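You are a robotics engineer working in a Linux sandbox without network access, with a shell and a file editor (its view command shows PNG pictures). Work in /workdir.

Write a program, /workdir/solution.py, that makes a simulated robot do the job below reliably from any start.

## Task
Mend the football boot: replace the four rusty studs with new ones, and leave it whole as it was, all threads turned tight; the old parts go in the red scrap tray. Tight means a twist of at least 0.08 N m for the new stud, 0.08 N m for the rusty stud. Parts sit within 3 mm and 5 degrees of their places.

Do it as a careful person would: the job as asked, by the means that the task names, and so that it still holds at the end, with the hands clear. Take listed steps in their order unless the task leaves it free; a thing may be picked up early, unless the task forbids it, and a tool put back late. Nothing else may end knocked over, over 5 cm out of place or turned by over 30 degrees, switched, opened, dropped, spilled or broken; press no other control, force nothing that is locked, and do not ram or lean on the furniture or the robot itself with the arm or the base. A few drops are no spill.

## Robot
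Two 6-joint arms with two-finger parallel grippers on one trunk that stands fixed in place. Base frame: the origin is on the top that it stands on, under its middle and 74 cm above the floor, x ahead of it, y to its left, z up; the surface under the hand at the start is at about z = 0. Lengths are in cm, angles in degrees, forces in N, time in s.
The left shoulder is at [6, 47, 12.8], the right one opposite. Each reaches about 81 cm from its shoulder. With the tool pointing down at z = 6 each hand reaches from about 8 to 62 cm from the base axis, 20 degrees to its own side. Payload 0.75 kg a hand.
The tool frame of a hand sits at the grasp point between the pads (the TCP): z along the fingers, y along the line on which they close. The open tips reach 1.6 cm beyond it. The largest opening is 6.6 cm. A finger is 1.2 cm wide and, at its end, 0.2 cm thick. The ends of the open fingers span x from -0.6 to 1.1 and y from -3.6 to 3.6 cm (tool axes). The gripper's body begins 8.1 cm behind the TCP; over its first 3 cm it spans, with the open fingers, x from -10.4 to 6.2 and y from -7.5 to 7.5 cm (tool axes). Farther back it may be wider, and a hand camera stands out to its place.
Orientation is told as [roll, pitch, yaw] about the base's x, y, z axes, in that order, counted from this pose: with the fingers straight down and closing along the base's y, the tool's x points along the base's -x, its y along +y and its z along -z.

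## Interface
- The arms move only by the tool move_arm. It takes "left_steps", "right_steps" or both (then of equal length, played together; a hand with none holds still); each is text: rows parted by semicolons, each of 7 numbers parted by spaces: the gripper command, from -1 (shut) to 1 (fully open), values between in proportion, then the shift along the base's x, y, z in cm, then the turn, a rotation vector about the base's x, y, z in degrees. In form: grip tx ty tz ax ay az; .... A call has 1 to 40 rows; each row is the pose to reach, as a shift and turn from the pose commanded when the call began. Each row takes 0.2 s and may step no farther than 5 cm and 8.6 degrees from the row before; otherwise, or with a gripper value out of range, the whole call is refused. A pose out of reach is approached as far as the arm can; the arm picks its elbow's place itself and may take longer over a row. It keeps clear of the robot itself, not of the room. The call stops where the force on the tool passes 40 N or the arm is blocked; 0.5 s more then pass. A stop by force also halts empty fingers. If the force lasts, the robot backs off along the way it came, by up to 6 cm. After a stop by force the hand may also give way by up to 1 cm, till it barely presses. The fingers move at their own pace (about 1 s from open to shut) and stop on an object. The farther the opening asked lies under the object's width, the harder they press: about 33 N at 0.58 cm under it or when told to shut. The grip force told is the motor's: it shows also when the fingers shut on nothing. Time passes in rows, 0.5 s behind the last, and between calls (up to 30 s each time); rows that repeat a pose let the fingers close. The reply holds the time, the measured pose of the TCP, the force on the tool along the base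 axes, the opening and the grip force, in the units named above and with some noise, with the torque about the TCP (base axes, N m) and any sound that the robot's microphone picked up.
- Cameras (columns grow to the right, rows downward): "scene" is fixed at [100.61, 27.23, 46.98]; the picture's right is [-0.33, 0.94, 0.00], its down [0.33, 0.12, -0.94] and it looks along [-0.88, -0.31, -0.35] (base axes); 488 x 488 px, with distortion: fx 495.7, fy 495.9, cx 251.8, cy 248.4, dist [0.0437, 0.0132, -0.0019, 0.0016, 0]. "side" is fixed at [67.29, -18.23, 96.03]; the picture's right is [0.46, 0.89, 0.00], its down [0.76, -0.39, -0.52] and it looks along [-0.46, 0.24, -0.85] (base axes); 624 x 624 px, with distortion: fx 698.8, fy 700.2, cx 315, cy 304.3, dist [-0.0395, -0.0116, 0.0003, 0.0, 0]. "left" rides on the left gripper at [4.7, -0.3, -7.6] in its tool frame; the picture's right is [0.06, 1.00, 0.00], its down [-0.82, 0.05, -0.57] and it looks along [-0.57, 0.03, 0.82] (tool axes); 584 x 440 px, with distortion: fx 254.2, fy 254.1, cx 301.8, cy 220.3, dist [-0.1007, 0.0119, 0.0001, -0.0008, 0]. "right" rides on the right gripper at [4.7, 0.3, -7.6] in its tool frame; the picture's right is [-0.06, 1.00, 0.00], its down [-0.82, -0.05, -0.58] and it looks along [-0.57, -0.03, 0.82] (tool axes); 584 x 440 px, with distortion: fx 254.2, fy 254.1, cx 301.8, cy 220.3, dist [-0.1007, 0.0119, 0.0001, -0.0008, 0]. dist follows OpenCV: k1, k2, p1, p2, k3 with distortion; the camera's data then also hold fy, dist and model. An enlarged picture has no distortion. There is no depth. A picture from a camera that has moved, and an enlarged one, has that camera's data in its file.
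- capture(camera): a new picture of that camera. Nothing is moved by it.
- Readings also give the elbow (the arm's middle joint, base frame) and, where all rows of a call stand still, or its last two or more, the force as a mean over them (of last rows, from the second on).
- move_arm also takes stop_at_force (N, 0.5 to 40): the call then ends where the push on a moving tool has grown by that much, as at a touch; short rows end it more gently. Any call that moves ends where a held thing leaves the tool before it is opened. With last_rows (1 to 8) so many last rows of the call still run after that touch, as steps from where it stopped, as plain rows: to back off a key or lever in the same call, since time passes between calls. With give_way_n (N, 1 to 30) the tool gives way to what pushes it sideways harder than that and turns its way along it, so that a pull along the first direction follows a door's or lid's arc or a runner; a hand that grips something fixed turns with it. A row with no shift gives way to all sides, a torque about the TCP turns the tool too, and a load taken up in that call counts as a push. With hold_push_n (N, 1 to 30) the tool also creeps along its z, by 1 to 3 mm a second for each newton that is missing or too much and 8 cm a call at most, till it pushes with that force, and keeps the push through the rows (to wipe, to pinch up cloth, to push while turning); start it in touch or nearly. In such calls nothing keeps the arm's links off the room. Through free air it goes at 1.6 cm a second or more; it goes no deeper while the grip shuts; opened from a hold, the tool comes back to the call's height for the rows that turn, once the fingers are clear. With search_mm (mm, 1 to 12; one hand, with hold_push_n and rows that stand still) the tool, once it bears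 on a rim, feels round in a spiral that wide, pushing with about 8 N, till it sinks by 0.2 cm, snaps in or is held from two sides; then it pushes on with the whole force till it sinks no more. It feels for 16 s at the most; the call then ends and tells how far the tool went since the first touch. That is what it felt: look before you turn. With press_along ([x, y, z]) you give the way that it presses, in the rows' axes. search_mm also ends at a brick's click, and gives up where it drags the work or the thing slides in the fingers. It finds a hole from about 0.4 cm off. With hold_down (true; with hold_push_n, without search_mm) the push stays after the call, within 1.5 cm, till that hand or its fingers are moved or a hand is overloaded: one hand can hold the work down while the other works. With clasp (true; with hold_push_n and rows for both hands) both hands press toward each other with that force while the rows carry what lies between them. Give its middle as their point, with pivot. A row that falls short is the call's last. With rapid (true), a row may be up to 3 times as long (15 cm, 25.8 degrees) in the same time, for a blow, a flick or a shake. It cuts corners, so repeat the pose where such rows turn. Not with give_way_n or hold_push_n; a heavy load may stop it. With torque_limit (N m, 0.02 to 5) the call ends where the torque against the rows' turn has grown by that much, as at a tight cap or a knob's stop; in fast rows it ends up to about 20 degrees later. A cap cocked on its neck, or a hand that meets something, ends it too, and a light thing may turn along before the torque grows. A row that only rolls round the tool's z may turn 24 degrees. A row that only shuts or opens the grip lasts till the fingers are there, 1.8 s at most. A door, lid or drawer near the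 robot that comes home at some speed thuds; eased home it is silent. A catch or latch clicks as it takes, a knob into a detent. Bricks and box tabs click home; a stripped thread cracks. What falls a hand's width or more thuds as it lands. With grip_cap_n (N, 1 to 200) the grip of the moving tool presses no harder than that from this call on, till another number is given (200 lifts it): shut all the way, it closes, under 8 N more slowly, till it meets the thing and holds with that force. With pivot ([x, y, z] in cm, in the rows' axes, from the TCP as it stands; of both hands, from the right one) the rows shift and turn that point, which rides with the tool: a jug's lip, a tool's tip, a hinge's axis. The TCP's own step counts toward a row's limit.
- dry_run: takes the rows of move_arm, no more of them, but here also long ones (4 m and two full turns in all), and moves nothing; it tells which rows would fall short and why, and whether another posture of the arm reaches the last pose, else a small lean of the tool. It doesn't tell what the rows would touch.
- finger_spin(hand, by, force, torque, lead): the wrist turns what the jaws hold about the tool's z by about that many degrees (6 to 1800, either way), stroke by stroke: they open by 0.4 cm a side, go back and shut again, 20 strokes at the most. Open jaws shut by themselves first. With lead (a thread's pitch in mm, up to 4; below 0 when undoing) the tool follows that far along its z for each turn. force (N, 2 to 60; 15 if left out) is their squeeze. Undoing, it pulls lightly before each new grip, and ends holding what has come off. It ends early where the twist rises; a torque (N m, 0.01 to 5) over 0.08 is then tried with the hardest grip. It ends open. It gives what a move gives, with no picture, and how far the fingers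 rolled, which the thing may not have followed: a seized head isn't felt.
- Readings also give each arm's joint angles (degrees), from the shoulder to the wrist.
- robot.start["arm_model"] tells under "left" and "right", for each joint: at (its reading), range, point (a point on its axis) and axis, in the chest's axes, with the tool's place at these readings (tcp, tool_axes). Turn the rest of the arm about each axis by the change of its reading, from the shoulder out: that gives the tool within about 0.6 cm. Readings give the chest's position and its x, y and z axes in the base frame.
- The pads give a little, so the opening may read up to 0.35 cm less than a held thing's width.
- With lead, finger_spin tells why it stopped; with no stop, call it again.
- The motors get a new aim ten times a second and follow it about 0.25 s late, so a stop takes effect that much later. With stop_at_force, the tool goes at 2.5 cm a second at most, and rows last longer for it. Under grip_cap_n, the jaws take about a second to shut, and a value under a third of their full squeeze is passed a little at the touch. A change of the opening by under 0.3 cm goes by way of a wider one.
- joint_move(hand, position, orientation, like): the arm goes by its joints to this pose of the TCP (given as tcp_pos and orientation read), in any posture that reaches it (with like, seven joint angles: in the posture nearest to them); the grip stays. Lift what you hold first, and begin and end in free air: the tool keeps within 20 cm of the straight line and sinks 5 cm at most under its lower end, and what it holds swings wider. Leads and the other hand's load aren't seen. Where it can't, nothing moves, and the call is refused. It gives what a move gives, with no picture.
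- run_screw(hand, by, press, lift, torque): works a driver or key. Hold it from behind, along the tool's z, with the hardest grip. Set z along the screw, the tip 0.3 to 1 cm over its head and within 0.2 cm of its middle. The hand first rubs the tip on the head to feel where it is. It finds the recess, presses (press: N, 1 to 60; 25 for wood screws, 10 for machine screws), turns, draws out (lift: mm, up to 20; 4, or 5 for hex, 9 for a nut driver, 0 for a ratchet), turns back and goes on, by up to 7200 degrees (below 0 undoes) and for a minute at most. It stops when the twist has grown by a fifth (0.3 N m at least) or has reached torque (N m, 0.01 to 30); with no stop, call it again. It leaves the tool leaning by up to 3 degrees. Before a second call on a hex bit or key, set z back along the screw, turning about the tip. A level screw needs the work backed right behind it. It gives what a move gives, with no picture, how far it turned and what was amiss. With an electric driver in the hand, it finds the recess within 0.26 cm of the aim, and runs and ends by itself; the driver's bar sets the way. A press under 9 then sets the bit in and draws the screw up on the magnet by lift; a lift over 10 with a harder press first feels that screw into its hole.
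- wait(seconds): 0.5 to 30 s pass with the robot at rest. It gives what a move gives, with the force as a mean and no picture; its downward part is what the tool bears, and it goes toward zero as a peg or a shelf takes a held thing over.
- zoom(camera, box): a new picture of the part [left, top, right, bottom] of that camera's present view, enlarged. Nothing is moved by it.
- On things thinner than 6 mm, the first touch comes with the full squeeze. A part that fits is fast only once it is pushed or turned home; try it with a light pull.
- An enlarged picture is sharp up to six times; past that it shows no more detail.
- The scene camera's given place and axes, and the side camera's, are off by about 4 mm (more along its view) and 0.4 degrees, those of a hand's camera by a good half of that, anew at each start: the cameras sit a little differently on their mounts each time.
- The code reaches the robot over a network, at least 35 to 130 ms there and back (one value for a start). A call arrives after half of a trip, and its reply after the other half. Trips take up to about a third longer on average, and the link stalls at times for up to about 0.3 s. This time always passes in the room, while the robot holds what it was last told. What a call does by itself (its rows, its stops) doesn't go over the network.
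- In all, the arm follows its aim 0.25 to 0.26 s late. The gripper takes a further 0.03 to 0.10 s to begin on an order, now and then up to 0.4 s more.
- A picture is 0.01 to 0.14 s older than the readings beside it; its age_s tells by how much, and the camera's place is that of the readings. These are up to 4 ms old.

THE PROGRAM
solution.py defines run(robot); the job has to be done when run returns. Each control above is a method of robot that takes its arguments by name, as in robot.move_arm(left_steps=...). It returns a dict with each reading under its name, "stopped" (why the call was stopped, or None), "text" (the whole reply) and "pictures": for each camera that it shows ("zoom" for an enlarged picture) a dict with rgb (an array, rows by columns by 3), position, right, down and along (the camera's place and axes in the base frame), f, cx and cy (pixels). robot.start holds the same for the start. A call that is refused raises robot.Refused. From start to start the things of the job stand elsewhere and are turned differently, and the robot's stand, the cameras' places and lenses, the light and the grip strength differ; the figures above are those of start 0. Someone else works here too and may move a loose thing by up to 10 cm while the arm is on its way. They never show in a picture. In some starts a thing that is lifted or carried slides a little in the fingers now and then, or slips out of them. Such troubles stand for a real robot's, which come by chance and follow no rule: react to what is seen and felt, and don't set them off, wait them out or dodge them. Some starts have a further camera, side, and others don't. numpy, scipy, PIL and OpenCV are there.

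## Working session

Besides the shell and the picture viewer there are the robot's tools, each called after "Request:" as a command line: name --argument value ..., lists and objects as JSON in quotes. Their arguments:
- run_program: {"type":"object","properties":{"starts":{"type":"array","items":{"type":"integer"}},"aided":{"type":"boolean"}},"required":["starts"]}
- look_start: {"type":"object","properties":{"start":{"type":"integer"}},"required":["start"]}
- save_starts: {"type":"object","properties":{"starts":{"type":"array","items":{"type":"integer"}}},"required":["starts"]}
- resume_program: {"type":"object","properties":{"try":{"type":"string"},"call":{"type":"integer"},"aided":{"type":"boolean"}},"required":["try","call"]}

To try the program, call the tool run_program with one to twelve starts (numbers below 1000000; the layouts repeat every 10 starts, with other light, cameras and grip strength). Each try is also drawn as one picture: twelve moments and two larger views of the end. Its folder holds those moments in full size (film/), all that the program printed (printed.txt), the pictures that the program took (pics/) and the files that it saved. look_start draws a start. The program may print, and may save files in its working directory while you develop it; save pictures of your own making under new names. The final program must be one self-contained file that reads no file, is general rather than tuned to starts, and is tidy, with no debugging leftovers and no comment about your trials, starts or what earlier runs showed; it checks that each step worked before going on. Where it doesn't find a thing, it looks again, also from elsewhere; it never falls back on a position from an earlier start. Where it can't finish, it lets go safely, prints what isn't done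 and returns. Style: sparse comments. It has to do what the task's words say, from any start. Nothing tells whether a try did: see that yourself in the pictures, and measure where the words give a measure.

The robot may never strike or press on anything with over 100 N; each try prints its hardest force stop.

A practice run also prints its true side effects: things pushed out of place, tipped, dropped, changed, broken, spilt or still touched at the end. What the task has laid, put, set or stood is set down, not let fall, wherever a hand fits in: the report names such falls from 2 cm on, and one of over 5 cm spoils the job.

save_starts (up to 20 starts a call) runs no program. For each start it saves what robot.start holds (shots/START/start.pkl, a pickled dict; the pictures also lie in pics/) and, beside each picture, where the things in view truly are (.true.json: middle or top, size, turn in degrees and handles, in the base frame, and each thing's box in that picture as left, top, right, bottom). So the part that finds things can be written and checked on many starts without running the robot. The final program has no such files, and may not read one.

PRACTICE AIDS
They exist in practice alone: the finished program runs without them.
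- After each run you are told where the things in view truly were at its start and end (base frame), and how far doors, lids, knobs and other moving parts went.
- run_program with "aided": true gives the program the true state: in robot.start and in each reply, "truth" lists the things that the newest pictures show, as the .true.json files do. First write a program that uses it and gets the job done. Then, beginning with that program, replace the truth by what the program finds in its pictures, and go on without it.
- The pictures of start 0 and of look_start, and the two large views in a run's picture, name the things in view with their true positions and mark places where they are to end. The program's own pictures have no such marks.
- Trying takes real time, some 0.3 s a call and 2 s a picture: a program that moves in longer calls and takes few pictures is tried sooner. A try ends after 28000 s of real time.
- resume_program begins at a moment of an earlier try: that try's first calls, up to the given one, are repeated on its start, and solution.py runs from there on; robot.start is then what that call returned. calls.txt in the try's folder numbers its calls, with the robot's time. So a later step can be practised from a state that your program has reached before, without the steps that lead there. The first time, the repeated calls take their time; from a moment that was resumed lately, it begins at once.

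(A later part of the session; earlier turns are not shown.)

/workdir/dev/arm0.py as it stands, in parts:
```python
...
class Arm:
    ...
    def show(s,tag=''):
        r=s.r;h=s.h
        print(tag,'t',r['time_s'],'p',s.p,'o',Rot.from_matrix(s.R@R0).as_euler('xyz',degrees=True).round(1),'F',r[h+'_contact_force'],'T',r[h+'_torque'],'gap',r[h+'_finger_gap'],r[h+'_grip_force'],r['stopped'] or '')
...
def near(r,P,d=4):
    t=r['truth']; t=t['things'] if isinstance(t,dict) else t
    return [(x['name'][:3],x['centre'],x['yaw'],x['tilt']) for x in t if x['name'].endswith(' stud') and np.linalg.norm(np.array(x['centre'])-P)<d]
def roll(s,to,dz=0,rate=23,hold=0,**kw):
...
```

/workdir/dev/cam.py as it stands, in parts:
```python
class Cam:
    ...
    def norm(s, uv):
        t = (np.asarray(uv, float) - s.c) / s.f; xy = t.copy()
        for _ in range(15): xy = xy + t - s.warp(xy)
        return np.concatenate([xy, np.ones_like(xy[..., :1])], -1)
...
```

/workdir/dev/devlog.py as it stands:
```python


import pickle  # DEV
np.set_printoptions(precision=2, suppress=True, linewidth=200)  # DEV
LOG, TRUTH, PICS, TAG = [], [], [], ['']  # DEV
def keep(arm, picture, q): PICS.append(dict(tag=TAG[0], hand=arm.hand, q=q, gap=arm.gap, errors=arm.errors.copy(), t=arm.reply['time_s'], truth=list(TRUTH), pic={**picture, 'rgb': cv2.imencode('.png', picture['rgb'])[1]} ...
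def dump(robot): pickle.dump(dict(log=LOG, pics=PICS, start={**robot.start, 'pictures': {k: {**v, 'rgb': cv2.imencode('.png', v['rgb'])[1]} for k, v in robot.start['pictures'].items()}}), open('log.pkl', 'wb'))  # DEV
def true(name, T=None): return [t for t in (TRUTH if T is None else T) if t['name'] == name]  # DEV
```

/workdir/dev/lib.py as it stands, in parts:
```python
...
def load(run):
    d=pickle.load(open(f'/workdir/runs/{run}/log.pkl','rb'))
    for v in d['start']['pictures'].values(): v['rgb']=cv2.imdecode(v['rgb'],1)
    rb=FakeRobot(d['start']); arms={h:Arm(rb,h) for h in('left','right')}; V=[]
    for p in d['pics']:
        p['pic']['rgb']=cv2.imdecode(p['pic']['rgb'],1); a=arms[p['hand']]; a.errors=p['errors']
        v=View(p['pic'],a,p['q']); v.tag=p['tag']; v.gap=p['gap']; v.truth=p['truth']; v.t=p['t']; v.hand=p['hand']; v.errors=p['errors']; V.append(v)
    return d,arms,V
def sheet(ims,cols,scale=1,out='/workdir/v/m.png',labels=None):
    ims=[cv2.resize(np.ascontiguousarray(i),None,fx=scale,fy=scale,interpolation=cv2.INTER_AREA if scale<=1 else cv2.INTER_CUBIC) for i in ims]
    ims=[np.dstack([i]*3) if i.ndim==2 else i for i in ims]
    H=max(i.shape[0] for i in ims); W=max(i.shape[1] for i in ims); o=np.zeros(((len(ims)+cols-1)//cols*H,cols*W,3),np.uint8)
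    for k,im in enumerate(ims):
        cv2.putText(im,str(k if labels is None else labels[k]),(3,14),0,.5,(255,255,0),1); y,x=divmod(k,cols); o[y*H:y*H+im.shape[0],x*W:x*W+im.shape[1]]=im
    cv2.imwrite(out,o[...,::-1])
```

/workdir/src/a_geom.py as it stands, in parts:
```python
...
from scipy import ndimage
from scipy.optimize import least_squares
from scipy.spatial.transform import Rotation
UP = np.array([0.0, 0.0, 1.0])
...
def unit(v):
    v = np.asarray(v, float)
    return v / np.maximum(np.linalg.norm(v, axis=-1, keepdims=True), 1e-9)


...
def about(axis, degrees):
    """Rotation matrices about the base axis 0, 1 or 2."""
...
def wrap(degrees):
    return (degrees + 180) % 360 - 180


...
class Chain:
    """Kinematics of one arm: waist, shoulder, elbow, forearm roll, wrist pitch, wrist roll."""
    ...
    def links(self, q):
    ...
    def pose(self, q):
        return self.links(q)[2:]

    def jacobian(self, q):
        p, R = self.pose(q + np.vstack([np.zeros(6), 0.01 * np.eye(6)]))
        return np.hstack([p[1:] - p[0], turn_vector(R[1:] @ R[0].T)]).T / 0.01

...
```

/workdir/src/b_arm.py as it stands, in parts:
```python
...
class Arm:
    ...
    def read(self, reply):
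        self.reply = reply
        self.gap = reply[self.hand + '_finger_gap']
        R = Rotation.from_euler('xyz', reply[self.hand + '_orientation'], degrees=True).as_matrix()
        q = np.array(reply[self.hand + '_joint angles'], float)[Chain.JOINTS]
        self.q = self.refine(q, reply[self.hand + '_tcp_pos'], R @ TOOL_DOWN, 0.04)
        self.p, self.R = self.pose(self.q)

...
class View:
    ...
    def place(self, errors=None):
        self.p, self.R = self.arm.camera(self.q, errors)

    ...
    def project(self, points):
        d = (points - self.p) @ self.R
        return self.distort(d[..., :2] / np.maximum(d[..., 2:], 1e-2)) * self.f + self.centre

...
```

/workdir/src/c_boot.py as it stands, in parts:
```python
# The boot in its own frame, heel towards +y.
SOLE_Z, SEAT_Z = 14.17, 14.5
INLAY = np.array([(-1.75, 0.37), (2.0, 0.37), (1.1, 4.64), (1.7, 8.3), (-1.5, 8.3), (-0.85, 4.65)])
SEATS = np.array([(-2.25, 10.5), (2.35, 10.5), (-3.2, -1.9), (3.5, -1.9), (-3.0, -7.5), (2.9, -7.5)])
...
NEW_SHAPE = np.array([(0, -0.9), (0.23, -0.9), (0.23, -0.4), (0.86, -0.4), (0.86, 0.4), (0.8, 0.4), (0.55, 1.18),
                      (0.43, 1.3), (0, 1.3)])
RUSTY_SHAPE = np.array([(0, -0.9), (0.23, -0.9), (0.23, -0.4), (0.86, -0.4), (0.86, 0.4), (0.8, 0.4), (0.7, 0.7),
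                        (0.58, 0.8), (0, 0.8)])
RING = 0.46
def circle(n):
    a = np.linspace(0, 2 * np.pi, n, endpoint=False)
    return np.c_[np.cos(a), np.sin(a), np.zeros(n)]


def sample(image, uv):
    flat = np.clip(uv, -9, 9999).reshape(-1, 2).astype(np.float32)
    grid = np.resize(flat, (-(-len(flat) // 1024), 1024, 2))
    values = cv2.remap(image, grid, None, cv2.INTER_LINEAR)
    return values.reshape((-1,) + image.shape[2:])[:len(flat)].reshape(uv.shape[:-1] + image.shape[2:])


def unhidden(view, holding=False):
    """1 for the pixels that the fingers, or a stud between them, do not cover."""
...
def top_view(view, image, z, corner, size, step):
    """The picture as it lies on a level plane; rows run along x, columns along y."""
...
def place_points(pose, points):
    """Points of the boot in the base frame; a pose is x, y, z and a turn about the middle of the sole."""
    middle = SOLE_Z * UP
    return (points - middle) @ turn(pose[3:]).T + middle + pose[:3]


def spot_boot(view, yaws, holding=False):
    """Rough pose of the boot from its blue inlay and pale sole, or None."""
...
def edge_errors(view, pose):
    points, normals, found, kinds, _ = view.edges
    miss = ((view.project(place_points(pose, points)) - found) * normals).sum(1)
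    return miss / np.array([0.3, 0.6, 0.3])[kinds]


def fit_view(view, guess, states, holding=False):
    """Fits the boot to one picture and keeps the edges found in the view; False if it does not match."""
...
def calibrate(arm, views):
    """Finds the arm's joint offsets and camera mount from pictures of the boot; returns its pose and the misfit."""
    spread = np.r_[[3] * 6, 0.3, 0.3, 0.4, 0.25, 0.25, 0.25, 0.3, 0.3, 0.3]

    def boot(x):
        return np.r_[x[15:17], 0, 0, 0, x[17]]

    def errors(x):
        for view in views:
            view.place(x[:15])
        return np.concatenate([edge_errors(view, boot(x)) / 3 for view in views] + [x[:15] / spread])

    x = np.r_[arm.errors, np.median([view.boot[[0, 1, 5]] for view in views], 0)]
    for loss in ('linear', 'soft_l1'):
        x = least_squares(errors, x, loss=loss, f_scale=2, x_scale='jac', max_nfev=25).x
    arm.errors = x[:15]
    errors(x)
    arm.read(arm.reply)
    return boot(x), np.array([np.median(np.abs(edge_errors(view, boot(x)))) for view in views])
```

View /workdir/v/m.png

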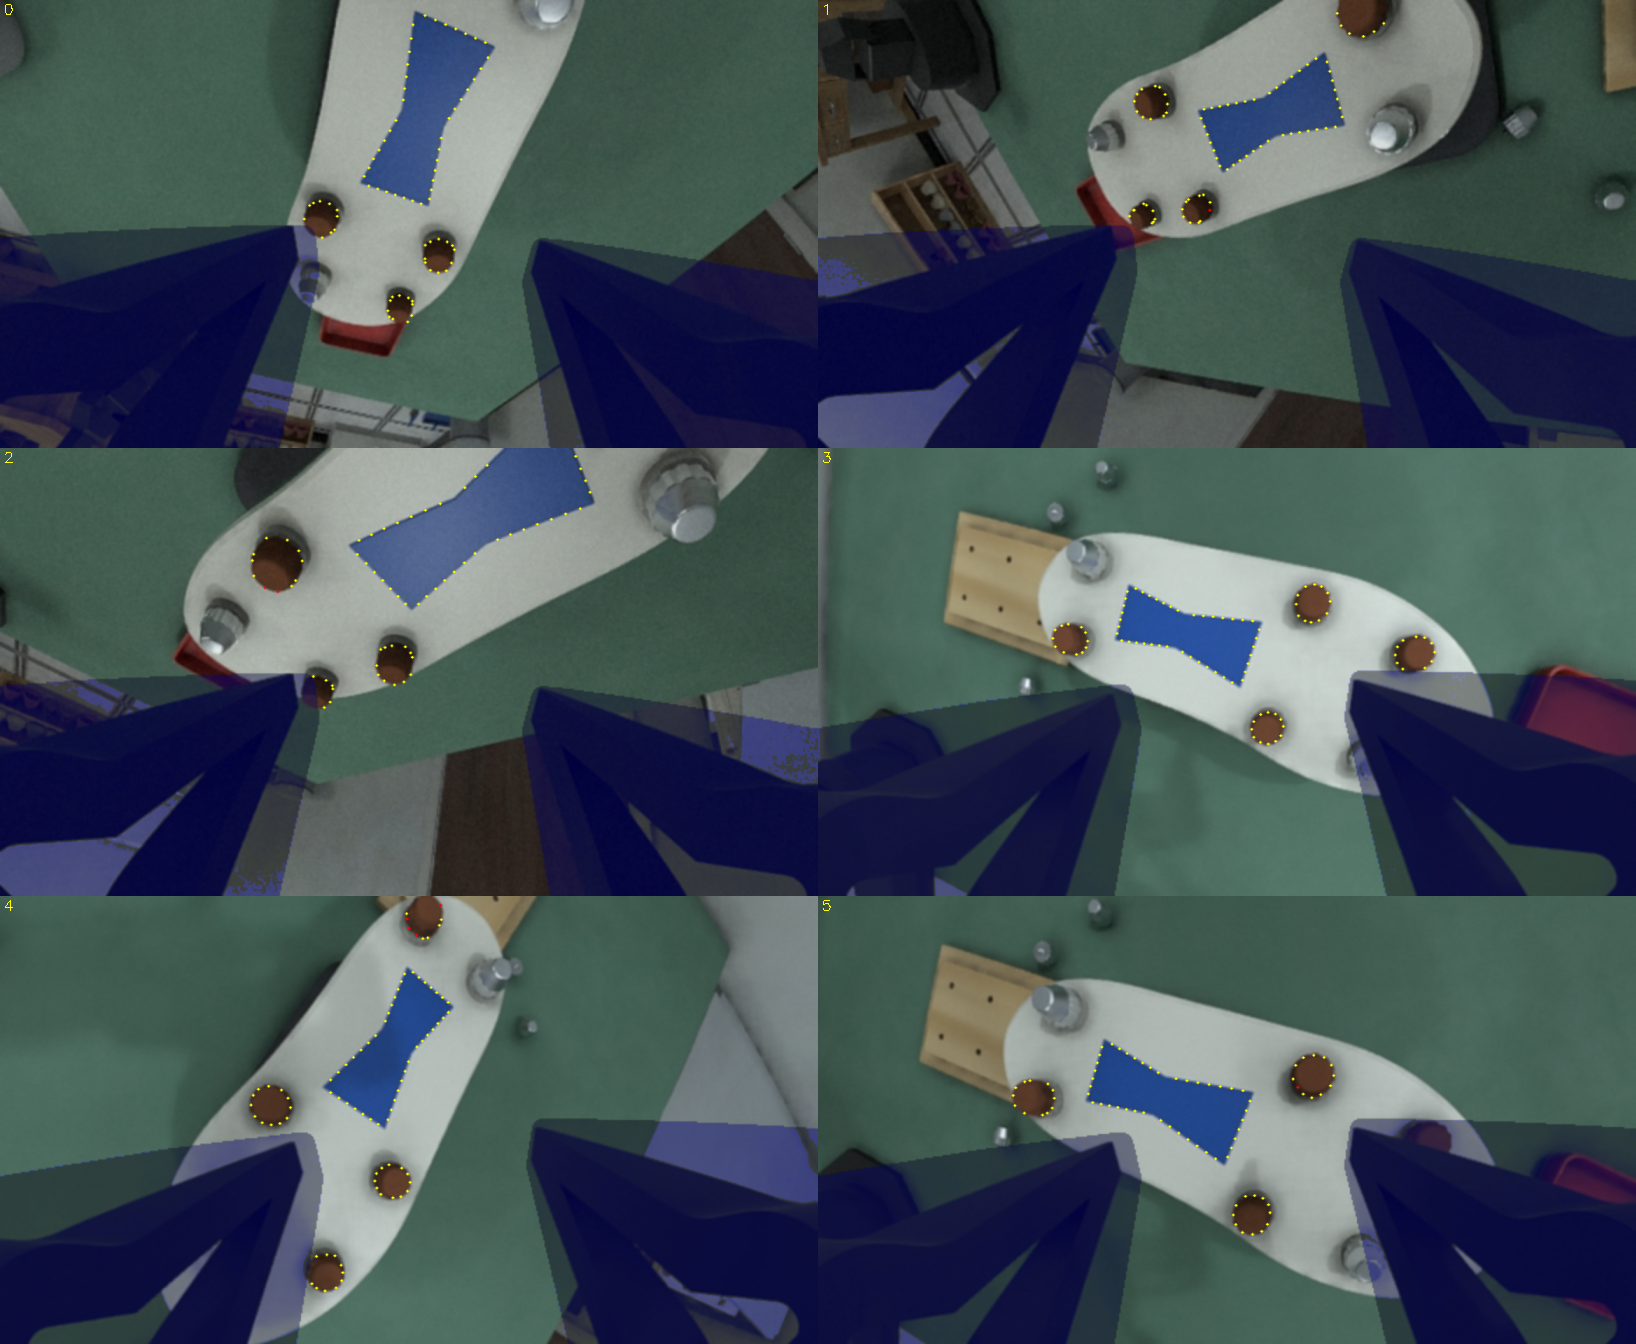

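```bash
cd /workdir; cat > dev/t2.py <<'E'
exec(open('dev/lib.py').read())
import scipy.sparse as sp
S=[]
st=['rusty','new','rusty','rusty','new','rusty']
for run in sys.argv[2:]:
  d,arms,V=load(run); tb=np.array(true('football boot',d['start']['truth'])[0]['centre'][:2])
  for h in('left','right'):
    ok=[]
    for v in [v for v in V if v.tag=='cal' and v.hand==h]:
        g=spot_boot(v,range(-12,13,4))
        if g is not None and fit_view(v,g,st): ok.append(v)
    if not ok: continue
    calibrate(arms[h],ok); S.append((arms[h],ok,tb,run))
C=INLAY; D=np.roll(C,-1,0)-C
for a,ok,tb,run in S:
    for v in ok:
        P,N,U,K,_=v.edges; Wt=np.zeros((len(P),12))
        for i,(p,k) in enumerate(zip(P,K)):
            if k==0:
                t=((p[:2]-C)*D).sum(1)/(D*D).sum(1); j=np.linalg.norm(C+np.clip(t,0,1)[:,None]*D-p[:2],axis=1).argmin(); Wt[i,j]=1-t[j]; Wt[i,(j+1)%6]=t[j]
            else: Wt[i,6+np.linalg.norm(SEATS-p[:2],axis=1).argmin()]=1
        v.W=Wt
        e,w,p,R=a.chain.links(v.q); J=a.chain.jacobian(v.q); A=J[3:].T; sh=a.chain.shoulder; piv=[sh,sh,e,w,w,w]
        ms=[((sh+e)/2,.8,1),((e+w)/2,.75,2),(w+(p-w)*.15,.15,4),(w+(p-w)*.5-R[:,0],.8,5)]
        v.tau=np.array([sum(A[j]@np.cross(c-piv[j],[0,0,-9.81*m])/100 for c,m,l in ms if l>=j) for j in range(6)])
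mode=sys.argv[1]; NM=24+5; NA=15+6+3
def vres(a,v,M,x,tb,dv=np.zeros(6)):
    e=x[:15].copy(); e[:6]+=x[15:21]*v.tau
    a.chain.UPPER=Chain.UPPER*(1+x[21]/30); a.chain.FORE=30+x[22]; a.chain.HAND=19.98+x[23]
    v.place(e); P,N,U,K,_=v.edges
    P=P+np.c_[v.W@M[:24].reshape(12,2),np.where(K==0,M[24],0)+(K==1)*M[27]*(P[:,2]>15)+(K==1)*M[28]*(P[:,2]<15)]
    return (((v.project(place_points(np.r_[tb,0,0,0,0]+dv,P))-U)*N).sum(1)+np.where(K==0,M[25],M[26]))/np.array([.3,.6,.3])[K]
sA=np.r_[[4]*6,.5,.5,.5,[.25]*3,[.3]*3,[1 if 'f' in mode else 1e-3]*6,[.3 if 'l' in mode else 1e-3]*3]
if 'B' in mode: sA[6:9]=1e-3
sM=np.r_[[.2]*12,[.03]*12,.2,1,1,.1,1e-3]
def f(X):
    M=X[:NM]; o=[M/sM*3]
    for i,(a,ok,tb,run) in enumerate(S):
        x=X[NM+NA*i:][:NA]; o+=[vres(a,v,M,x,tb) for v in ok]+[x/sA*2]
    return np.concatenate(o)
X=np.r_[np.zeros(NM),np.concatenate([np.r_[a.errors,np.zeros(9)] for a,*_ in S])]
for l in('linear','soft_l1'): r=least_squares(f,X,loss=l,x_scale='jac',max_nfev=15); X=r.x
M=X[:NM]; print('cost',r.cost,len(r.fun)); print('inlay',(INLAY+M[:12].reshape(6,2)).round(2).tolist(),'\nseats',(SEATS+M[12:24].reshape(6,2)).round(2).tolist(),M[24:])
for i,(a,ok,tb,run) in enumerate(S):
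    x=X[NM+NA*i:][:NA]; print(run,a.hand,'off',x[:6],'base',x[6:9],'mount',x[9:15],'flex',x[15:21],'len',x[21:])
    R=np.array([least_squares(lambda dv:vres(a,v,M,x,tb,dv),np.zeros(6),loss='soft_l1').x for v in ok]); print('    per-view residual sd',R.std(0),'med',np.median([np.median(abs(vres(a,v,M,x,tb))) for v in ok]).round(2))
E
for m in n B f l; do echo "== $m"; python3 dev/t2.py $m 016_start4 016_start18; done
```

```text
== n
cost 1266.5226393237745 3911
inlay [[-1.79, 0.31], [1.99, 0.31], [1.09, 4.62], [1.69, 8.3], [-1.58, 8.3], [-0.89, 4.61]] 
seats [[-2.25, 10.52], [2.35, 10.5], [-3.21, -1.9], [3.51, -1.9], [-3.0, -7.5], [2.91, -7.5]] [-0.15 -0.41 -0.49  0.1  -0.  ]
016_start4 left off [-0.58  0.01 -0.43  1.48  0.63 -2.67] base [-0.01  0.12  0.08] mount [ 0.    0.25  0.35  0.12 -0.51 -0.  ] flex [-0.  0.  0. -0.  0. -0.] len [ 0. -0.  0.]
    per-view residual sd [0.02 0.03 0.07 0.31 0.64 0.18] med 0.68
016_start4 right off [ 2.01  0.86  0.06 -7.46 -1.16  0.88] base [-0.55  0.99  0.25] mount [ 0.06  0.28  0.08  0.08 -0.17 -0.01] flex [-0.  0.  0. -0.  0.  0.] len [ 0. -0.  0.]
    per-view residual sd [0.07 0.02 0.1  0.41 0.26 0.25] med 0.67
016_start18 left off [ 0.18  0.11  0.13 -0.37  0.75 -4.03] base [0.38 0.02 0.03] mount [-0.05 -0.14 -0.33 -0.39  0.03  0.02] flex [ 0. -0. -0.  0. -0.  0.] len [-0.  0. -0.]
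    per-view residual sd [0.01 0.01 0.03 0.14 0.22 0.07] med 0.41
016_start18 right off [-0.4  -0.15 -0.44  1.2  -0.2   3.38] base [-0.31 -0.04 -0.27] mount [ 0.36  0.14 -0.09  0.09 -0.1  -0.  ] flex [-0.  0. -0.  0. -0.  0.] len [ 0. -0. -0.]
    per-view residual sd [0.01 0.01 0.02 0.12 0.25 0.06] med 0.36
== B
cost 2106.7328763100772 3911
inlay [[-1.82, 0.31], [1.96, 0.32], [1.03, 4.63], [1.61, 8.32], [-1.66, 8.3], [-0.94, 4.61]] 
seats [[-2.35, 10.52], [2.35, 10.5], [-3.22, -1.92], [3.5, -1.88], [-3.0, -7.5], [2.93, -7.49]] [-0.17 -0.39 -0.44  0.08 -0.  ]
016_start4 left off [-0.65 -0.12 -0.29  1.53  0.73 -2.39] base [-0.  0. -0.] mount [-0.05  0.29  0.27  0.27 -0.35 -0.  ] flex [ 0.  0. -0.  0. -0. -0.] len [-0. -0.  0.]
    per-view residual sd [0.03 0.03 0.08 0.3  0.65 0.17] med 0.76
016_start4 right off [ 3.03  0.73 -0.38 -7.59 -1.59  1.33] base [0. 0. 0.] mount [ 0.15  0.25  0.45 -0.   -0.46 -0.01] flex [-0. -0.  0.  0.  0. -0.] len [0. 0. 0.]
    per-view residual sd [0.07 0.04 0.09 0.22 0.27 0.12] med 1.16
016_start18 left off [-0.13  0.02  0.16 -0.42  0.47 -4.  ] base [ 0. -0.  0.] mount [-0.08 -0.1  -0.3  -0.27  0.14  0.02] flex [ 0. -0.  0. -0.  0.  0.] len [ 0.  0. -0.]
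    per-view residual sd [0.01 0.01 0.04 0.15 0.23 0.07] med 0.56
016_start18 right off [-0.15  0.19 -0.36  1.29  0.04  3.35] base [-0. -0. -0.] mount [ 0.38  0.16 -0.23  0.16 -0.16 -0.  ] flex [-0. -0. -0.  0. -0. -0.] len [-0. -0. -0.]
    per-view residual sd [0.02 0.02 0.03 0.14 0.23 0.11] med 0.58
== f
cost 1081.276102371122 3911
inlay [[-1.78, 0.32], [1.99, 0.32], [1.09, 4.62], [1.69, 8.3], [-1.58, 8.3], [-0.88, 4.61]] 
seats [[-2.25, 10.52], [2.35, 10.5], [-3.21, -1.9], [3.51, -1.9], [-3.0, -7.5], [2.91, -7.51]] [-0.16 -0.37 -0.48  0.1  -0.  ]
016_start4 left off [-0.57 -1.41 -3.2   1.52  0.7  -2.63] base [-0.02  0.17  0.13] mount [-0.03  0.2   0.6  -0.05 -0.48 -0.  ] flex [ 0.    0.18  0.67  0.66 -0.01 -2.84] len [-0.  0.  0.]
    per-view residual sd [0.03 0.03 0.07 0.26 0.53 0.16] med 0.75
016_start4 right off [ 2.01  0.41 -1.1  -7.44 -1.35  0.84] base [-0.61  0.9   0.42] mount [ 0.08  0.25  0.31  0.01 -0.31 -0.01] flex [-0.    0.04  0.31  0.34  0.18  0.41] len [0. 0. 0.]
    per-view residual sd [0.06 0.02 0.08 0.36 0.25 0.19] med 0.6
016_start18 left off [ 0.07 -0.08  0.19 -0.33  0.77 -4.14] base [ 0.34 -0.07  0.05] mount [-0.04 -0.13 -0.26 -0.36 -0.03  0.02] flex [-0.    0.    0.02  0.29 -0.04 -0.08] len [-0. -0. -0.]
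    per-view residual sd [0.01 0.01 0.02 0.13 0.2  0.05] med 0.37
016_start18 right off [-0.39 -0.33 -0.17  1.19 -0.27  3.38] base [-0.29 -0.03 -0.27] mount [ 0.35  0.13 -0.07  0.08 -0.08 -0.  ] flex [ 0.    0.02 -0.04  0.05  0.05  0.14] len [-0. -0. -0.]
    per-view residual sd [0.01 0.01 0.02 0.12 0.23 0.05] med 0.34
== l
cost 1229.2416692641673 3911
inlay [[-1.79, 0.31], [1.99, 0.31], [1.09, 4.61], [1.69, 8.29], [-1.58, 8.29], [-0.89, 4.6]] 
seats [[-2.25, 10.5], [2.35, 10.5], [-3.2, -1.9], [3.5, -1.9], [-3.0, -7.5], [2.91, -7.5]] [-0.15 -0.43 -0.51  0.1  -0.  ]
016_start4 left off [-0.62  0.1  -0.53  1.48  0.52 -2.72] base [ 0.1  -0.09  0.06] mount [ 0.    0.22  0.1   0.01 -0.54 -0.  ] flex [-0.  0.  0. -0.  0. -0.] len [-0.08 -0.27  0.16]
    per-view residual sd [0.02 0.03 0.08 0.31 0.63 0.18] med 0.81
016_start4 right off [ 1.99  0.87  0.06 -7.45 -1.18  0.85] base [-0.59  0.96  0.23] mount [ 0.07  0.27  0.05  0.06 -0.21 -0.01] flex [-0.  0.  0. -0.  0.  0.] len [ 0.06 -0.02  0.07]
    per-view residual sd [0.07 0.02 0.1  0.4  0.24 0.24] med 0.72
016_start18 left off [ 0.14  0.04  0.18 -0.36  0.74 -4.07] base [ 0.4  -0.08  0.03] mount [-0.06 -0.14 -0.12 -0.39  0.03  0.02] flex [ 0. -0. -0.  0. -0.  0.] len [-0.09 -0.02 -0.23]
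    per-view residual sd [0.01 0.01 0.03 0.15 0.22 0.06] med 0.39
016_start18 right off [-0.39 -0.13 -0.45  1.19 -0.26  3.37] base [-0.25  0.04 -0.26] mount [ 0.34  0.13 -0.04  0.07 -0.08 -0.  ] flex [-0.  0. -0.  0. -0.  0.] len [-0.04 -0.1  -0.07]
    per-view residual sd [0.01 0.01 0.02 0.12 0.25 0.06] med 0.35
```

```bash
cd /workdir; python3 - <<'E'
s=open('dev/t2.py').read()
s=s.replace("if g is not None and fit_view(v,g,st): ok.append(v)","""if g is not None and fit_view(v,g,st): ok.append(v)
        v.dir=np.zeros(6)
        for l in d['log']:
            if l[0]=='send' and l[1]==h and l[5]<=v.t: v.dir=np.clip(v.dir+(l[4]-l[2])/.25,-1,1)""")
s=s.replace("e[:6]+=x[15:21]*v.tau","e[:6]+=x[15:21]*(v.dir if 'd' in mode else np.tanh(v.tau/.05) if 't' in mode else (v.q-ok0[a])/60 if 'g' in mode else np.sin(np.radians(v.q)) if 's' in mode else v.tau); v.f=v.f0*(1+(x[21]/30 if 'F' in mode else 0))")
s=s.replace("a.chain.UPPER=Chain.UPPER*(1+x[21]/30);","")
s=s.replace("mode=sys.argv[1];","ok0={a:np.mean([v.q for v in ok],0) for a,ok,*_ in S}\nfor a,ok,*_ in S:\n  for v in ok: v.f0=v.f\nmode=sys.argv[1];")
s=s.replace("[.3 if 'l' in mode else 1e-3]*3","[.3 if 'F' in mode else 1e-3],[.3 if 'l' in mode else 1e-3]*2")
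open('dev/t2.py','w').write(s)
E
for m in fd ft fg fs F; do echo "== $m"; python3 dev/t2.py $m 016_start4 016_start18 | grep -v -e inlay -e seats; done
```

```text
== fd
== ft
== fg
== fs
== F  File "/workdir/dev/t2.py", line 35
    a.chain.FORE=30+x[22]; a.chain.HAND=19.98+x[23]
IndentationError: unexpected indent
  File "/workdir/dev/t2.py", line 35
    a.chain.FORE=30+x[22]; a.chain.HAND=19.98+x[23]
IndentationError: unexpected indent
  File "/workdir/dev/t2.py", line 35
    a.chain.FORE=30+x[22]; a.chain.HAND=19.98+x[23]
IndentationError: unexpected indent
  File "/workdir/dev/t2.py", line 35
    a.chain.FORE=30+x[22]; a.chain.HAND=19.98+x[23]
IndentationError: unexpected indent
  File "/workdir/dev/t2.py", line 35
    a.chain.FORE=30+x[22]; a.chain.HAND=19.98+x[23]
IndentationError: unexpected indent
```

```bash
cd /workdir; sed -i 's/^     a.chain.FORE/    a.chain.FORE/' dev/t2.py; for m in fd ft fg fs F; do echo "== $m"; python3 dev/t2.py $m 016_start4 016_start18 | grep -v -e inlay -e seats; done
```

```text
== fd
cost 1016.958848926957 3911
016_start4 left off [-0.79 -0.04 -0.71  1.53  0.81 -2.88] base [-0.15  0.03 -0.12] mount [-0.01  0.25  0.36  0.13 -0.45 -0.  ] flex [-0.02 -0.03  0.07 -0.07  0.06 -0.12] len [-0. -0.  0.]
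    per-view residual sd [0.02 0.02 0.06 0.24 0.58 0.19] med 0.85
016_start4 right off [ 1.84  0.79  0.06 -7.46 -1.02  0.71] base [-0.66  1.18  0.12] mount [ 0.1   0.3  -0.01  0.07 -0.28 -0.01] flex [ 0.02 -0.02 -0.02 -0.02  0.02 -0.  ] len [ 0. -0. -0.]
    per-view residual sd [0.07 0.03 0.09 0.4  0.21 0.29] med 0.57
016_start18 left off [ 0.14  0.05  0.14 -0.37  0.74 -4.08] base [0.35 0.01 0.  ] mount [-0.05 -0.14 -0.3  -0.4   0.02  0.02] flex [ 0.   -0.01  0.02 -0.01  0.02 -0.03] len [ 0. -0. -0.]
    per-view residual sd [0.01 0.01 0.02 0.15 0.22 0.06] med 0.4
016_start18 right off [-0.5  -0.17 -0.37  1.21 -0.21  3.27] base [-0.38  0.03 -0.25] mount [ 0.36  0.13 -0.1   0.06 -0.12 -0.  ] flex [ 0.01  0.01 -0.01 -0.   -0.01 -0.03] len [ 0. -0. -0.]
    per-view residual sd [0.01 0.01 0.02 0.13 0.23 0.05] med 0.3
== ft
cost 1188.3696535543404 3911
016_start4 left off [-0.64 -0.04 -0.55  1.45  0.71 -2.58] base [-0.07  0.08 -0.1 ] mount [ 0.02  0.23  0.33  0.06 -0.55 -0.  ] flex [-0.   -0.   -0.03 -0.04  0.01 -0.61] len [ 0. -0.  0.]
    per-view residual sd [0.02 0.02 0.07 0.33 0.72 0.13] med 0.76
016_start4 right off [ 1.98  0.73  0.09 -7.47 -3.18  0.85] base [-0.56  1.05  0.19] mount [ 0.05  0.27  0.08  0.07 -0.16 -0.01] flex [0.   0.04 0.01 0.03 2.08 0.2 ] len [-0.  0.  0.]
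    per-view residual sd [0.07 0.02 0.1  0.42 0.25 0.25] med 0.75
016_start18 left off [ 0.13  0.06  0.18 -0.36  0.75 -4.08] base [ 0.35 -0.03  0.04] mount [-0.04 -0.14 -0.31 -0.39 -0.03  0.02] flex [-0.    0.    0.01  0.02 -0.01 -0.03] len [-0. -0. -0.]
    per-view residual sd [0.01 0.01 0.03 0.15 0.21 0.06] med 0.38
016_start18 right off [-0.39 -0.14 -0.42  1.19 -0.28  3.39] base [-0.3  -0.04 -0.29] mount [ 0.34  0.14 -0.1   0.08 -0.07 -0.  ] flex [ 0.   -0.01 -0.03 -0.01  0.08  0.08] len [ 0. -0. -0.]
    per-view residual sd [0.01 0.01 0.02 0.12 0.25 0.06] med 0.36
== fg
cost 1162.9408862805758 3911
016_start4 left off [-0.63  0.37 -0.77  1.47  0.48 -2.73] base [-0.21  0.22  0.09] mount [ 0.    0.21  0.3  -0.03 -0.54 -0.  ] flex [-0.55 -0.2  -0.3  -0.09 -0.3  -0.09] len [-0.  0.  0.]
    per-view residual sd [0.03 0.03 0.08 0.31 0.61 0.19] med 0.79
016_start4 right off [ 1.93  0.72  0.22 -7.46 -1.22  0.81] base [-0.62  1.03  0.25] mount [ 0.06  0.26  0.16  0.04 -0.21 -0.01] flex [ 0.05 -0.12 -0.19 -0.07 -0.24  0.04] len [-0.  0.  0.]
    per-view residual sd [0.07 0.03 0.1  0.41 0.25 0.24] med 0.69
016_start18 left off [ 0.02  0.03  0.24 -0.34  0.76 -4.19] base [ 0.3  -0.08  0.11] mount [-0.04 -0.12 -0.2  -0.35 -0.03  0.02] flex [-0.29 -0.12 -0.12 -0.5  -0.09  0.  ] len [-0. -0. -0.]
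    per-view residual sd [0.01 0.01 0.02 0.15 0.19 0.07] med 0.36
016_start18 right off [-0.42 -0.35 -0.22  1.17 -0.25  3.34] base [-0.3   0.04 -0.35] mount [ 0.34  0.14 -0.08  0.09 -0.09 -0.  ] flex [-0.03 -0.1  -0.23 -0.06 -0.11 -0.  ] len [ 0. -0. -0.]
    per-view residual sd [0.01 0.01 0.02 0.13 0.26 0.05] med 0.36
== fs
cost 1153.0956078219879 3911
016_start4 left off [-0.46  0.23 -1.47  1.49  0.83 -2.58] base [-0.1   0.28  0.06] mount [-0.01  0.23  0.35  0.04 -0.48 -0.  ] flex [-0.1   0.32  0.64  0.13 -0.15 -0.09] len [-0. -0.  0.]
    per-view residual sd [0.03 0.03 0.08 0.29 0.63 0.17] med 0.79
016_start4 right off [ 2.12  0.7  -0.34 -7.44 -1.77  0.85] base [-0.6   0.96  0.35] mount [ 0.08  0.27  0.17  0.09 -0.27 -0.01] flex [-0.17  0.42  0.46 -0.2   0.63  0.17] len [0. 0. 0.]
    per-view residual sd [0.06 0.02 0.09 0.36 0.24 0.25] med 0.62
016_start18 left off [ 0.25 -0.06  0.39 -0.28  0.6  -4.15] base [ 0.35 -0.08  0.08] mount [-0.03 -0.13 -0.22 -0.37 -0.04  0.02] flex [-0.23 -0.02 -0.09 -0.43  0.17  0.02] len [-0. -0. -0.]
    per-view residual sd [0.01 0.01 0.02 0.15 0.19 0.06] med 0.36
016_start18 right off [-0.52 -0.33 -0.15  1.18 -0.35  3.37] base [-0.27  0.04 -0.33] mount [ 0.35  0.14 -0.11  0.1  -0.08 -0.  ] flex [ 0.15  0.04 -0.13  0.04  0.15  0.01] len [-0. -0. -0.]
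    per-view residual sd [0.01 0.01 0.02 0.13 0.24 0.06] med 0.34
== F
cost 1259.745635183325 3911
016_start4 left off [-0.6   0.04 -0.48  1.48  0.67 -2.69] base [-0.02  0.09  0.07] mount [ 0.03  0.25  0.27  0.13 -0.42 -0.  ] flex [ 0.  0.  0. -0.  0. -0.] len [ 0.17 -0.    0.  ]
    per-view residual sd [0.03 0.02 0.08 0.26 0.63 0.2 ] med 0.69
016_start4 right off [ 2.    0.86  0.06 -7.46 -1.17  0.87] base [-0.56  0.99  0.25] mount [ 0.04  0.28  0.13  0.09 -0.23 -0.01] flex [ 0.  0.  0. -0.  0.  0.] len [-0.1 -0.   0. ]
    per-view residual sd [0.07 0.02 0.1  0.42 0.25 0.25] med 0.72
016_start18 left off [ 0.18  0.12  0.14 -0.37  0.74 -4.03] base [0.39 0.02 0.05] mount [-0.06 -0.14 -0.3  -0.39  0.    0.02] flex [-0. -0. -0.  0. -0.  0.] len [-0.05  0.   -0.  ]
    per-view residual sd [0.01 0.01 0.03 0.15 0.23 0.07] med 0.42
016_start18 right off [-0.4  -0.15 -0.44  1.2  -0.2   3.38] base [-0.3  -0.03 -0.27] mount [ 0.36  0.14 -0.1   0.09 -0.09 -0.  ] flex [-0.  0. -0.  0. -0.  0.] len [ 0.03 -0.   -0.  ]
    per-view residual sd [0.01 0.01 0.02 0.12 0.25 0.07] med 0.37
```

```bash
cd /workdir; python3 - <<'E'
s=open('src/c_boot.py').read()
s=s.replace("SOLE_Z, SEAT_Z = 14.17, 14.5","SOLE_Z, SEAT_Z = 14.03, 14.5")
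s=s.replace("[(-1.75, 0.37), (2.0, 0.37), (1.1, 4.64), (1.7, 8.3), (-1.5, 8.3), (-0.85, 4.65)]","[(-1.79, 0.31), (1.99, 0.31), (1.09, 4.62), (1.69, 8.3), (-1.58, 8.3), (-0.89, 4.61)]")
s=s.replace("(0.8, 0.4), (0.7, 0.7),\n                        (0.58, 0.8), (0, 0.8)])","(0.8, 0.4), (0.7, 0.78),\n                        (0.58, 0.88), (0, 0.88)])")
s=s.replace("""    miss = ((view.project(place_points(pose, points)) - found) * normals).sum(1)
""","""    miss = ((view.project(place_points(pose, points)) - found) * normals).sum(1) - 0.4 * (kinds < 2)
""")
s=s.replace("""        return np.concatenate([edge_errors(view, boot(x)) / 3 for view in views] + [x[:15] / spread])
""","""        drift = (arm.pose(postures, x[:15])[0] - arm.chain.pose(postures)[0]).mean(0)
        return np.concatenate([edge_errors(view, boot(x)) / 3 for view in views] + [x[:15] / spread, drift[:2] / 0.4])
""").replace("""    x = np.r_[arm.errors, np.median""","""    postures = np.array([view.q for view in views])
    x = np.r_[arm.errors, np.median""").replace("spread = np.r_[[3] * 6, 0.3, 0.3, 0.4, 0.25, 0.25, 0.25, 0.3, 0.3, 0.3]","spread = np.r_[4, 1.5, 1.5, 4, 4, 4, 0.4, 0.4, 0.3, 0.25, 0.25, 0.25, 0.3, 0.3, 0.3]")
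s=s.replace("from scipy.optimize import least_squares","from scipy.optimize import least_squares, minimize")
open('src/c_boot.py','w').write(s)
s=open('src/a_geom.py').read()
s=s.replace("from scipy.optimize import least_squares","from scipy.optimize import least_squares, minimize")
open('src/a_geom.py','w').write(s)
E
cat > src/d_stud.py <<'E'


def surface(shape, step=0.11):
    """Points, normals and areas that cover a stud."""
    points, normals, areas = [], [], []
    for a, b in zip(shape, shape[1:]):
        length = np.linalg.norm(b - a)
        rings = max(1, round(length / step))
        for t in (np.arange(rings) + 0.5) / rings:
            radius, height = a + t * (b - a)
            ring = circle(max(6, int(5 * radius / step)))
            points.append(radius * ring + height * UP)
            normals.append(((b - a)[1] * ring - (b - a)[0] * UP) / length)
            areas.append(np.full(len(ring), 2 * np.pi * radius * length / rings / len(ring)))
    return np.vstack(points), np.vstack(normals), np.concatenate(areas)


SURFACES = {'new': surface(NEW_SHAPE), 'rusty': surface(RUSTY_SHAPE)}


def axis_of(tilt, heading):
    return about(2, heading) @ about(1, tilt) @ UP


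class Stud:
    """A loose stud: the middle of its collar and its axis from pin to tip."""

    def __init__(self, kind, centre, axis=UP, match=0.0):
        self.kind, self.centre, self.axis, self.match = kind, np.array(centre, float), np.array(axis, float), match
        self.failures = 0

    @property
    def tilt(self):
        return np.degrees(np.arccos(np.clip(self.axis[2], -1, 1)))


def likeness(view, kind, blur=1.0):
    """From 0 to 1, how much each pixel looks like bare steel or like rust."""
    r, g, b = np.moveaxis(cv2.GaussianBlur(view.rgb.astype(np.float32), (0, 0), blur) / view.arm.white + 0.01, -1, 0)
    if kind == 'rusty':
        return (np.clip((r / g - 1.3) / 0.25, 0, 1) * np.clip((r - g) / 0.03, 0, 1)).astype(np.float32)
    green = g > 1.12 * np.maximum(r, b) * 0.97
    mat = [np.median(c[green]) if green.mean() > 0.05 else v for c, v in ((r / g, 0.7), (g, 0.5))]
    grey = (np.minimum(r, b) / np.maximum(np.maximum(r, g), b / 1.1) - mat[0] - 0.04) / (0.91 - mat[0])
    return (np.clip(grey, 0, 1) * np.clip((g / mat[1] - 0.42) / 0.15, 0, 1)).astype(np.float32)


def appearance(view, kind, centre, axis):
    """Where the stud's visible facets lie in a picture, how large they are, and how well they show."""
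    points, normals, areas = SURFACES[kind]
    side = unit(np.cross(axis, [0.31, 0.47, 0.83]) + 1e-9)
    R = np.column_stack([side, np.cross(axis, side), axis])
    eye = (view.p - centre) @ R
    sight = points - eye
    distance = np.linalg.norm(sight, axis=1)
    facing = -(sight * normals).sum(1) / distance
    through = points + sight * ((-0.4 - points[:, 2]) / sight[:, 2])[:, None]
    behind_collar = (points[:, 2] < -0.41) & (eye[2] > -0.4) & (np.hypot(*through[:, :2].T) < 0.88)
    keep = (facing > 0) & ~behind_collar
    shows = np.ones(keep.sum())
    if kind == 'new':
        # Polished steel looks grey only where it mirrors the room; elsewhere it mirrors the mat.
        mirrored = (sight / distance[:, None] + 2 * facing[:, None] * normals)[keep] @ R[2]
        shows = 1 / (1 + np.exp(-mirrored / 0.13))
    size = (areas * facing / distance ** 2)[keep] * (eye @ eye)
    world = centre + points[keep] @ R.T
    return world, size * np.linalg.norm(view.p - view.focus) ** 2 / (eye @ eye), shows


def stud_score(views, kind, centre, axis):
    """How much of the pictures a stud in this pose explains, and the most that it could."""
    score = most = 0
    for view in views:
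        world, size, shows = appearance(view, kind, centre, axis)
        seen, free = sample(view.evidence, view.project(world)).T
        score += (size * free * shows * (2 * seen - shows)).sum()
        most += (size * free * shows ** 2).sum()
    return score / len(views), most / len(views)


def gather_evidence(views, kind, near):
    for view in views:
        view.focus = near
        blur = 0.04 * view.f[0] / np.linalg.norm(near - view.p)
        view.evidence = np.dstack([cv2.GaussianBlur(likeness(view, kind), (0, 0), blur), unhidden(view)])


def best_pose(views, kind, pose, start, scale):
    """Maximises the score over the parameters of `pose`, which gives centre, axis and a penalty."""
    def cost(x):
        centre, axis, penalty = pose(x)
        return penalty - stud_score(views, kind, centre, axis)[0]

    simplex = np.vstack([start, start + np.diag(scale)])
    result = minimize(cost, start, method='Nelder-Mead', options=dict(initial_simplex=simplex, xatol=0.01, fatol=1e-3))
    centre, axis, _ = pose(result.x)
    score, most = stud_score(views, kind, centre, axis)
    return -result.fun, Stud(kind, centre, axis, score / max(most, 0.5))


def fit_stud(views, kind, near):
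    """The pose of the stud lying near a point, from enlarged pictures taken from different sides."""
    gather_evidence(views, kind, near)
    step, half = 0.1, 2.2
    blobs = np.array([np.mean([cv2.GaussianBlur(top_view(
        view, np.prod(view.evidence, -1), z, near[:2] - half, (2 * half,) * 2, step), (0, 0), 4) ** 0.5 for view in views], 0)
        for z in near[2] + np.arange(-0.5, 2.6, 0.25)])
    level, row, column = np.unravel_index(blobs.argmax(), blobs.shape)
    blob = near + [row * step - half, column * step - half, level * 0.25 - 0.5]
    guesses = []
    for tilt, heading in [(0, 0), (180, 0)] + list(itertools.product((90, 111), range(0, 360, 20))):
        axis = axis_of(tilt, heading)
        parts = [appearance(view, kind, blob, axis) for view in views]
        centre = 2 * blob - np.mean([(size * shows) @ world / (size * shows).sum() for world, size, shows in parts], 0)
        guesses.append((stud_score(views, kind, centre, axis)[0], tilt, heading, centre))
    fits = []
    for tilt in (0, 90, 111, 180):
        ranked = sorted((g for g in guesses if g[1] == tilt), key=lambda g: -g[0])
        opposite = [g for g in ranked if abs(wrap(g[2] - ranked[0][2])) > 100][:1]
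        for _, _, heading, centre in ranked[:1] + opposite:
            fits.append(best_pose(views, kind, lambda x: (x[:3], axis_of(tilt, 100 * x[3]), 0),
                                  np.r_[centre, heading / 100], [0.15, 0.15, 0.3, 0.1]))
    fits.sort(key=lambda fit: -fit[0])
    LOG.append(('fit', [(round(s, 2), round(f.tilt)) for s, f in fits[:4]]))  # DEV
    return fits[0][1]
E
cat >> dev/lib.py <<'E'
def calib(arms,V):
    st=['rusty','new','rusty','rusty','new','rusty']; out={}
    for h in arms:
        ok=[]
        for v in [v for v in V if v.tag=='cal' and v.hand==h]:
            v.place(); g=spot_boot(v,range(-12,13,4))
            if g is not None and fit_view(v,g,st): ok.append(v)
        if ok:
            out[h]=calibrate(arms[h],ok)[0]; w=np.median([v.white for v in ok],0); arms[h].white=w.astype(np.float32)
    for v in V: v.place()
    return out
def show_fit(v,s):
    w,size,sh=appearance(v,s.kind,s.centre,s.axis); e=(v.evidence[...,0]*v.evidence[...,1]*200).astype(np.uint8); im=np.dstack([e]*3)//2+v.rgb//2
    for u,g in zip(v.project(w),sh): cv2.circle(im,tuple(np.int32(u)),1,(255,0,0) if g>.5 else (0,90,255),-1)
    return im
E
cat > dev/t3.py <<'E'
exec(open('dev/lib.py').read())
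import time; ims=[]
for run in sys.argv[1:]:
    d,arms,V=load(run); print(calib(arms,V),[a.errors for a in arms.values()]); T=[t for t in true('new stud',d['start']['truth']) if t['centre'][2]<5]
    W=[v for v in V if v.tag=='stud']
    for t in T:
        P=np.array(t['centre']); U=[v for v in W if np.hypot(*(arms['left'].pose(v.q)[0]-P)[:2])<1.8]
        if not U: continue
        t0=time.time(); s=fit_stud(U,'new',np.r_[P[:2]+[.4,-.3],1]); print(len(U),P,t['tilt'],t['yaw'],'->',s.centre+.2*s.axis-P,'%.0f %.0f'%(s.tilt,np.degrees(np.arctan2(*s.axis[1::-1]))),'%.2f'%s.match,LOG[-1],'%.1fs'%(time.time()-t0))
        ims+=[show_fit(v,s) for v in U[:2]]
sheet(ims,4,.7)
E
python3 dev/t3.py 016_start4 016_start18
```

```text
{'left': array([37.01,  4.16,  0.  ,  0.  ,  0.  , -0.23]), 'right': array([37.1 ,  3.28,  0.  ,  0.  ,  0.  ,  0.37])} [array([-0.54,  0.07, -0.58,  1.46,  0.75, -2.86,  0.02, -0.02,  0.04,  0.01,  0.23,  0.34,  0.03, -0.55, -0.01]), array([ 2.33,  0.42,  0.21, -7.44, -1.17,  0.83, -0.12, -0.16, -0.14,  0.03,  0.24,  0.04, -0.02, -0.07, -0.02])]
3 [43.9 28.6  1.1] 180 97.0 -> [ 0.05 -0.08  0.09] 180 2 0.88 ('fit', [(np.float64(2.15), 180), (np.float64(1.63), 90), (np.float64(1.61), 90), (np.float64(1.32), 111)]) 0.5s
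3 [26.4 28.6  0.9] 90 91.0 -> [ 0.13 -0.13  0.14] 90 2 0.96 ('fit', [(np.float64(1.64), 90), (np.float64(1.4), 90), (np.float64(1.39), 180), (np.float64(1.21), 111)]) 0.4s
2 [48.5 24.6  1.1] 0 -2.0 -> [ 0.07 -0.11  0.07] 0 0 0.71 ('fit', [(np.float64(0.79), 0), (np.float64(0.78), 111), (np.float64(0.66), 111), (np.float64(0.49), 90)]) 0.4s
{'left': array([31.74, -0.79,  0.  ,  0.  ,  0.  ,  0.08]), 'right': array([32.27, -0.72,  0.  ,  0.  ,  0.  ,  0.01])} [array([ 0.11,  0.14,  0.12, -0.38,  0.78, -4.01,  0.07, -0.11,  0.05, -0.05, -0.13, -0.31, -0.38, -0.02,  0.04]), array([-0.4 , -0.25, -0.44,  1.21, -0.19,  3.37, -0.03, -0.05, -0.37,  0.35,  0.14, -0.08,  0.08, -0.1 ,  0.  ])]
3 [44.5 25.3  1.1] 0 13.0 -> [-0.31 -0.12  0.  ] 0 0 0.74 ('fit', [(np.float64(0.83), 0), (np.float64(0.67), 111), (np.float64(0.66), 111), (np.float64(0.44), 90)]) 0.4s
3 [39.7 34.8  1.1] 0 142.0 -> [-0.31 -0.13  0.09] 0 0 0.77 ('fit', [(np.float64(0.86), 0), (np.float64(0.75), 111), (np.float64(0.68), 111), (np.float64(0.56), 90)]) 0.4s
3 [40.6 28.6  0.9] 90 97.0 -> [-0.33 -0.21  0.05] 90 -171 1.00 ('fit', [(np.float64(1.7), 90), (np.float64(1.5), 180), (np.float64(1.45), 90), (np.float64(1.27), 111)]) 0.4s
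3 [39.  23.1  0.9] 111 -85.0 -> [-0.28 -0.15  0.07] 111 -0 1.02 ('fit', [(np.float64(1.13), 111), (np.float64(0.97), 90), (np.float64(0.91), 111), (np.float64(0.89), 90)]) 0.4s
```

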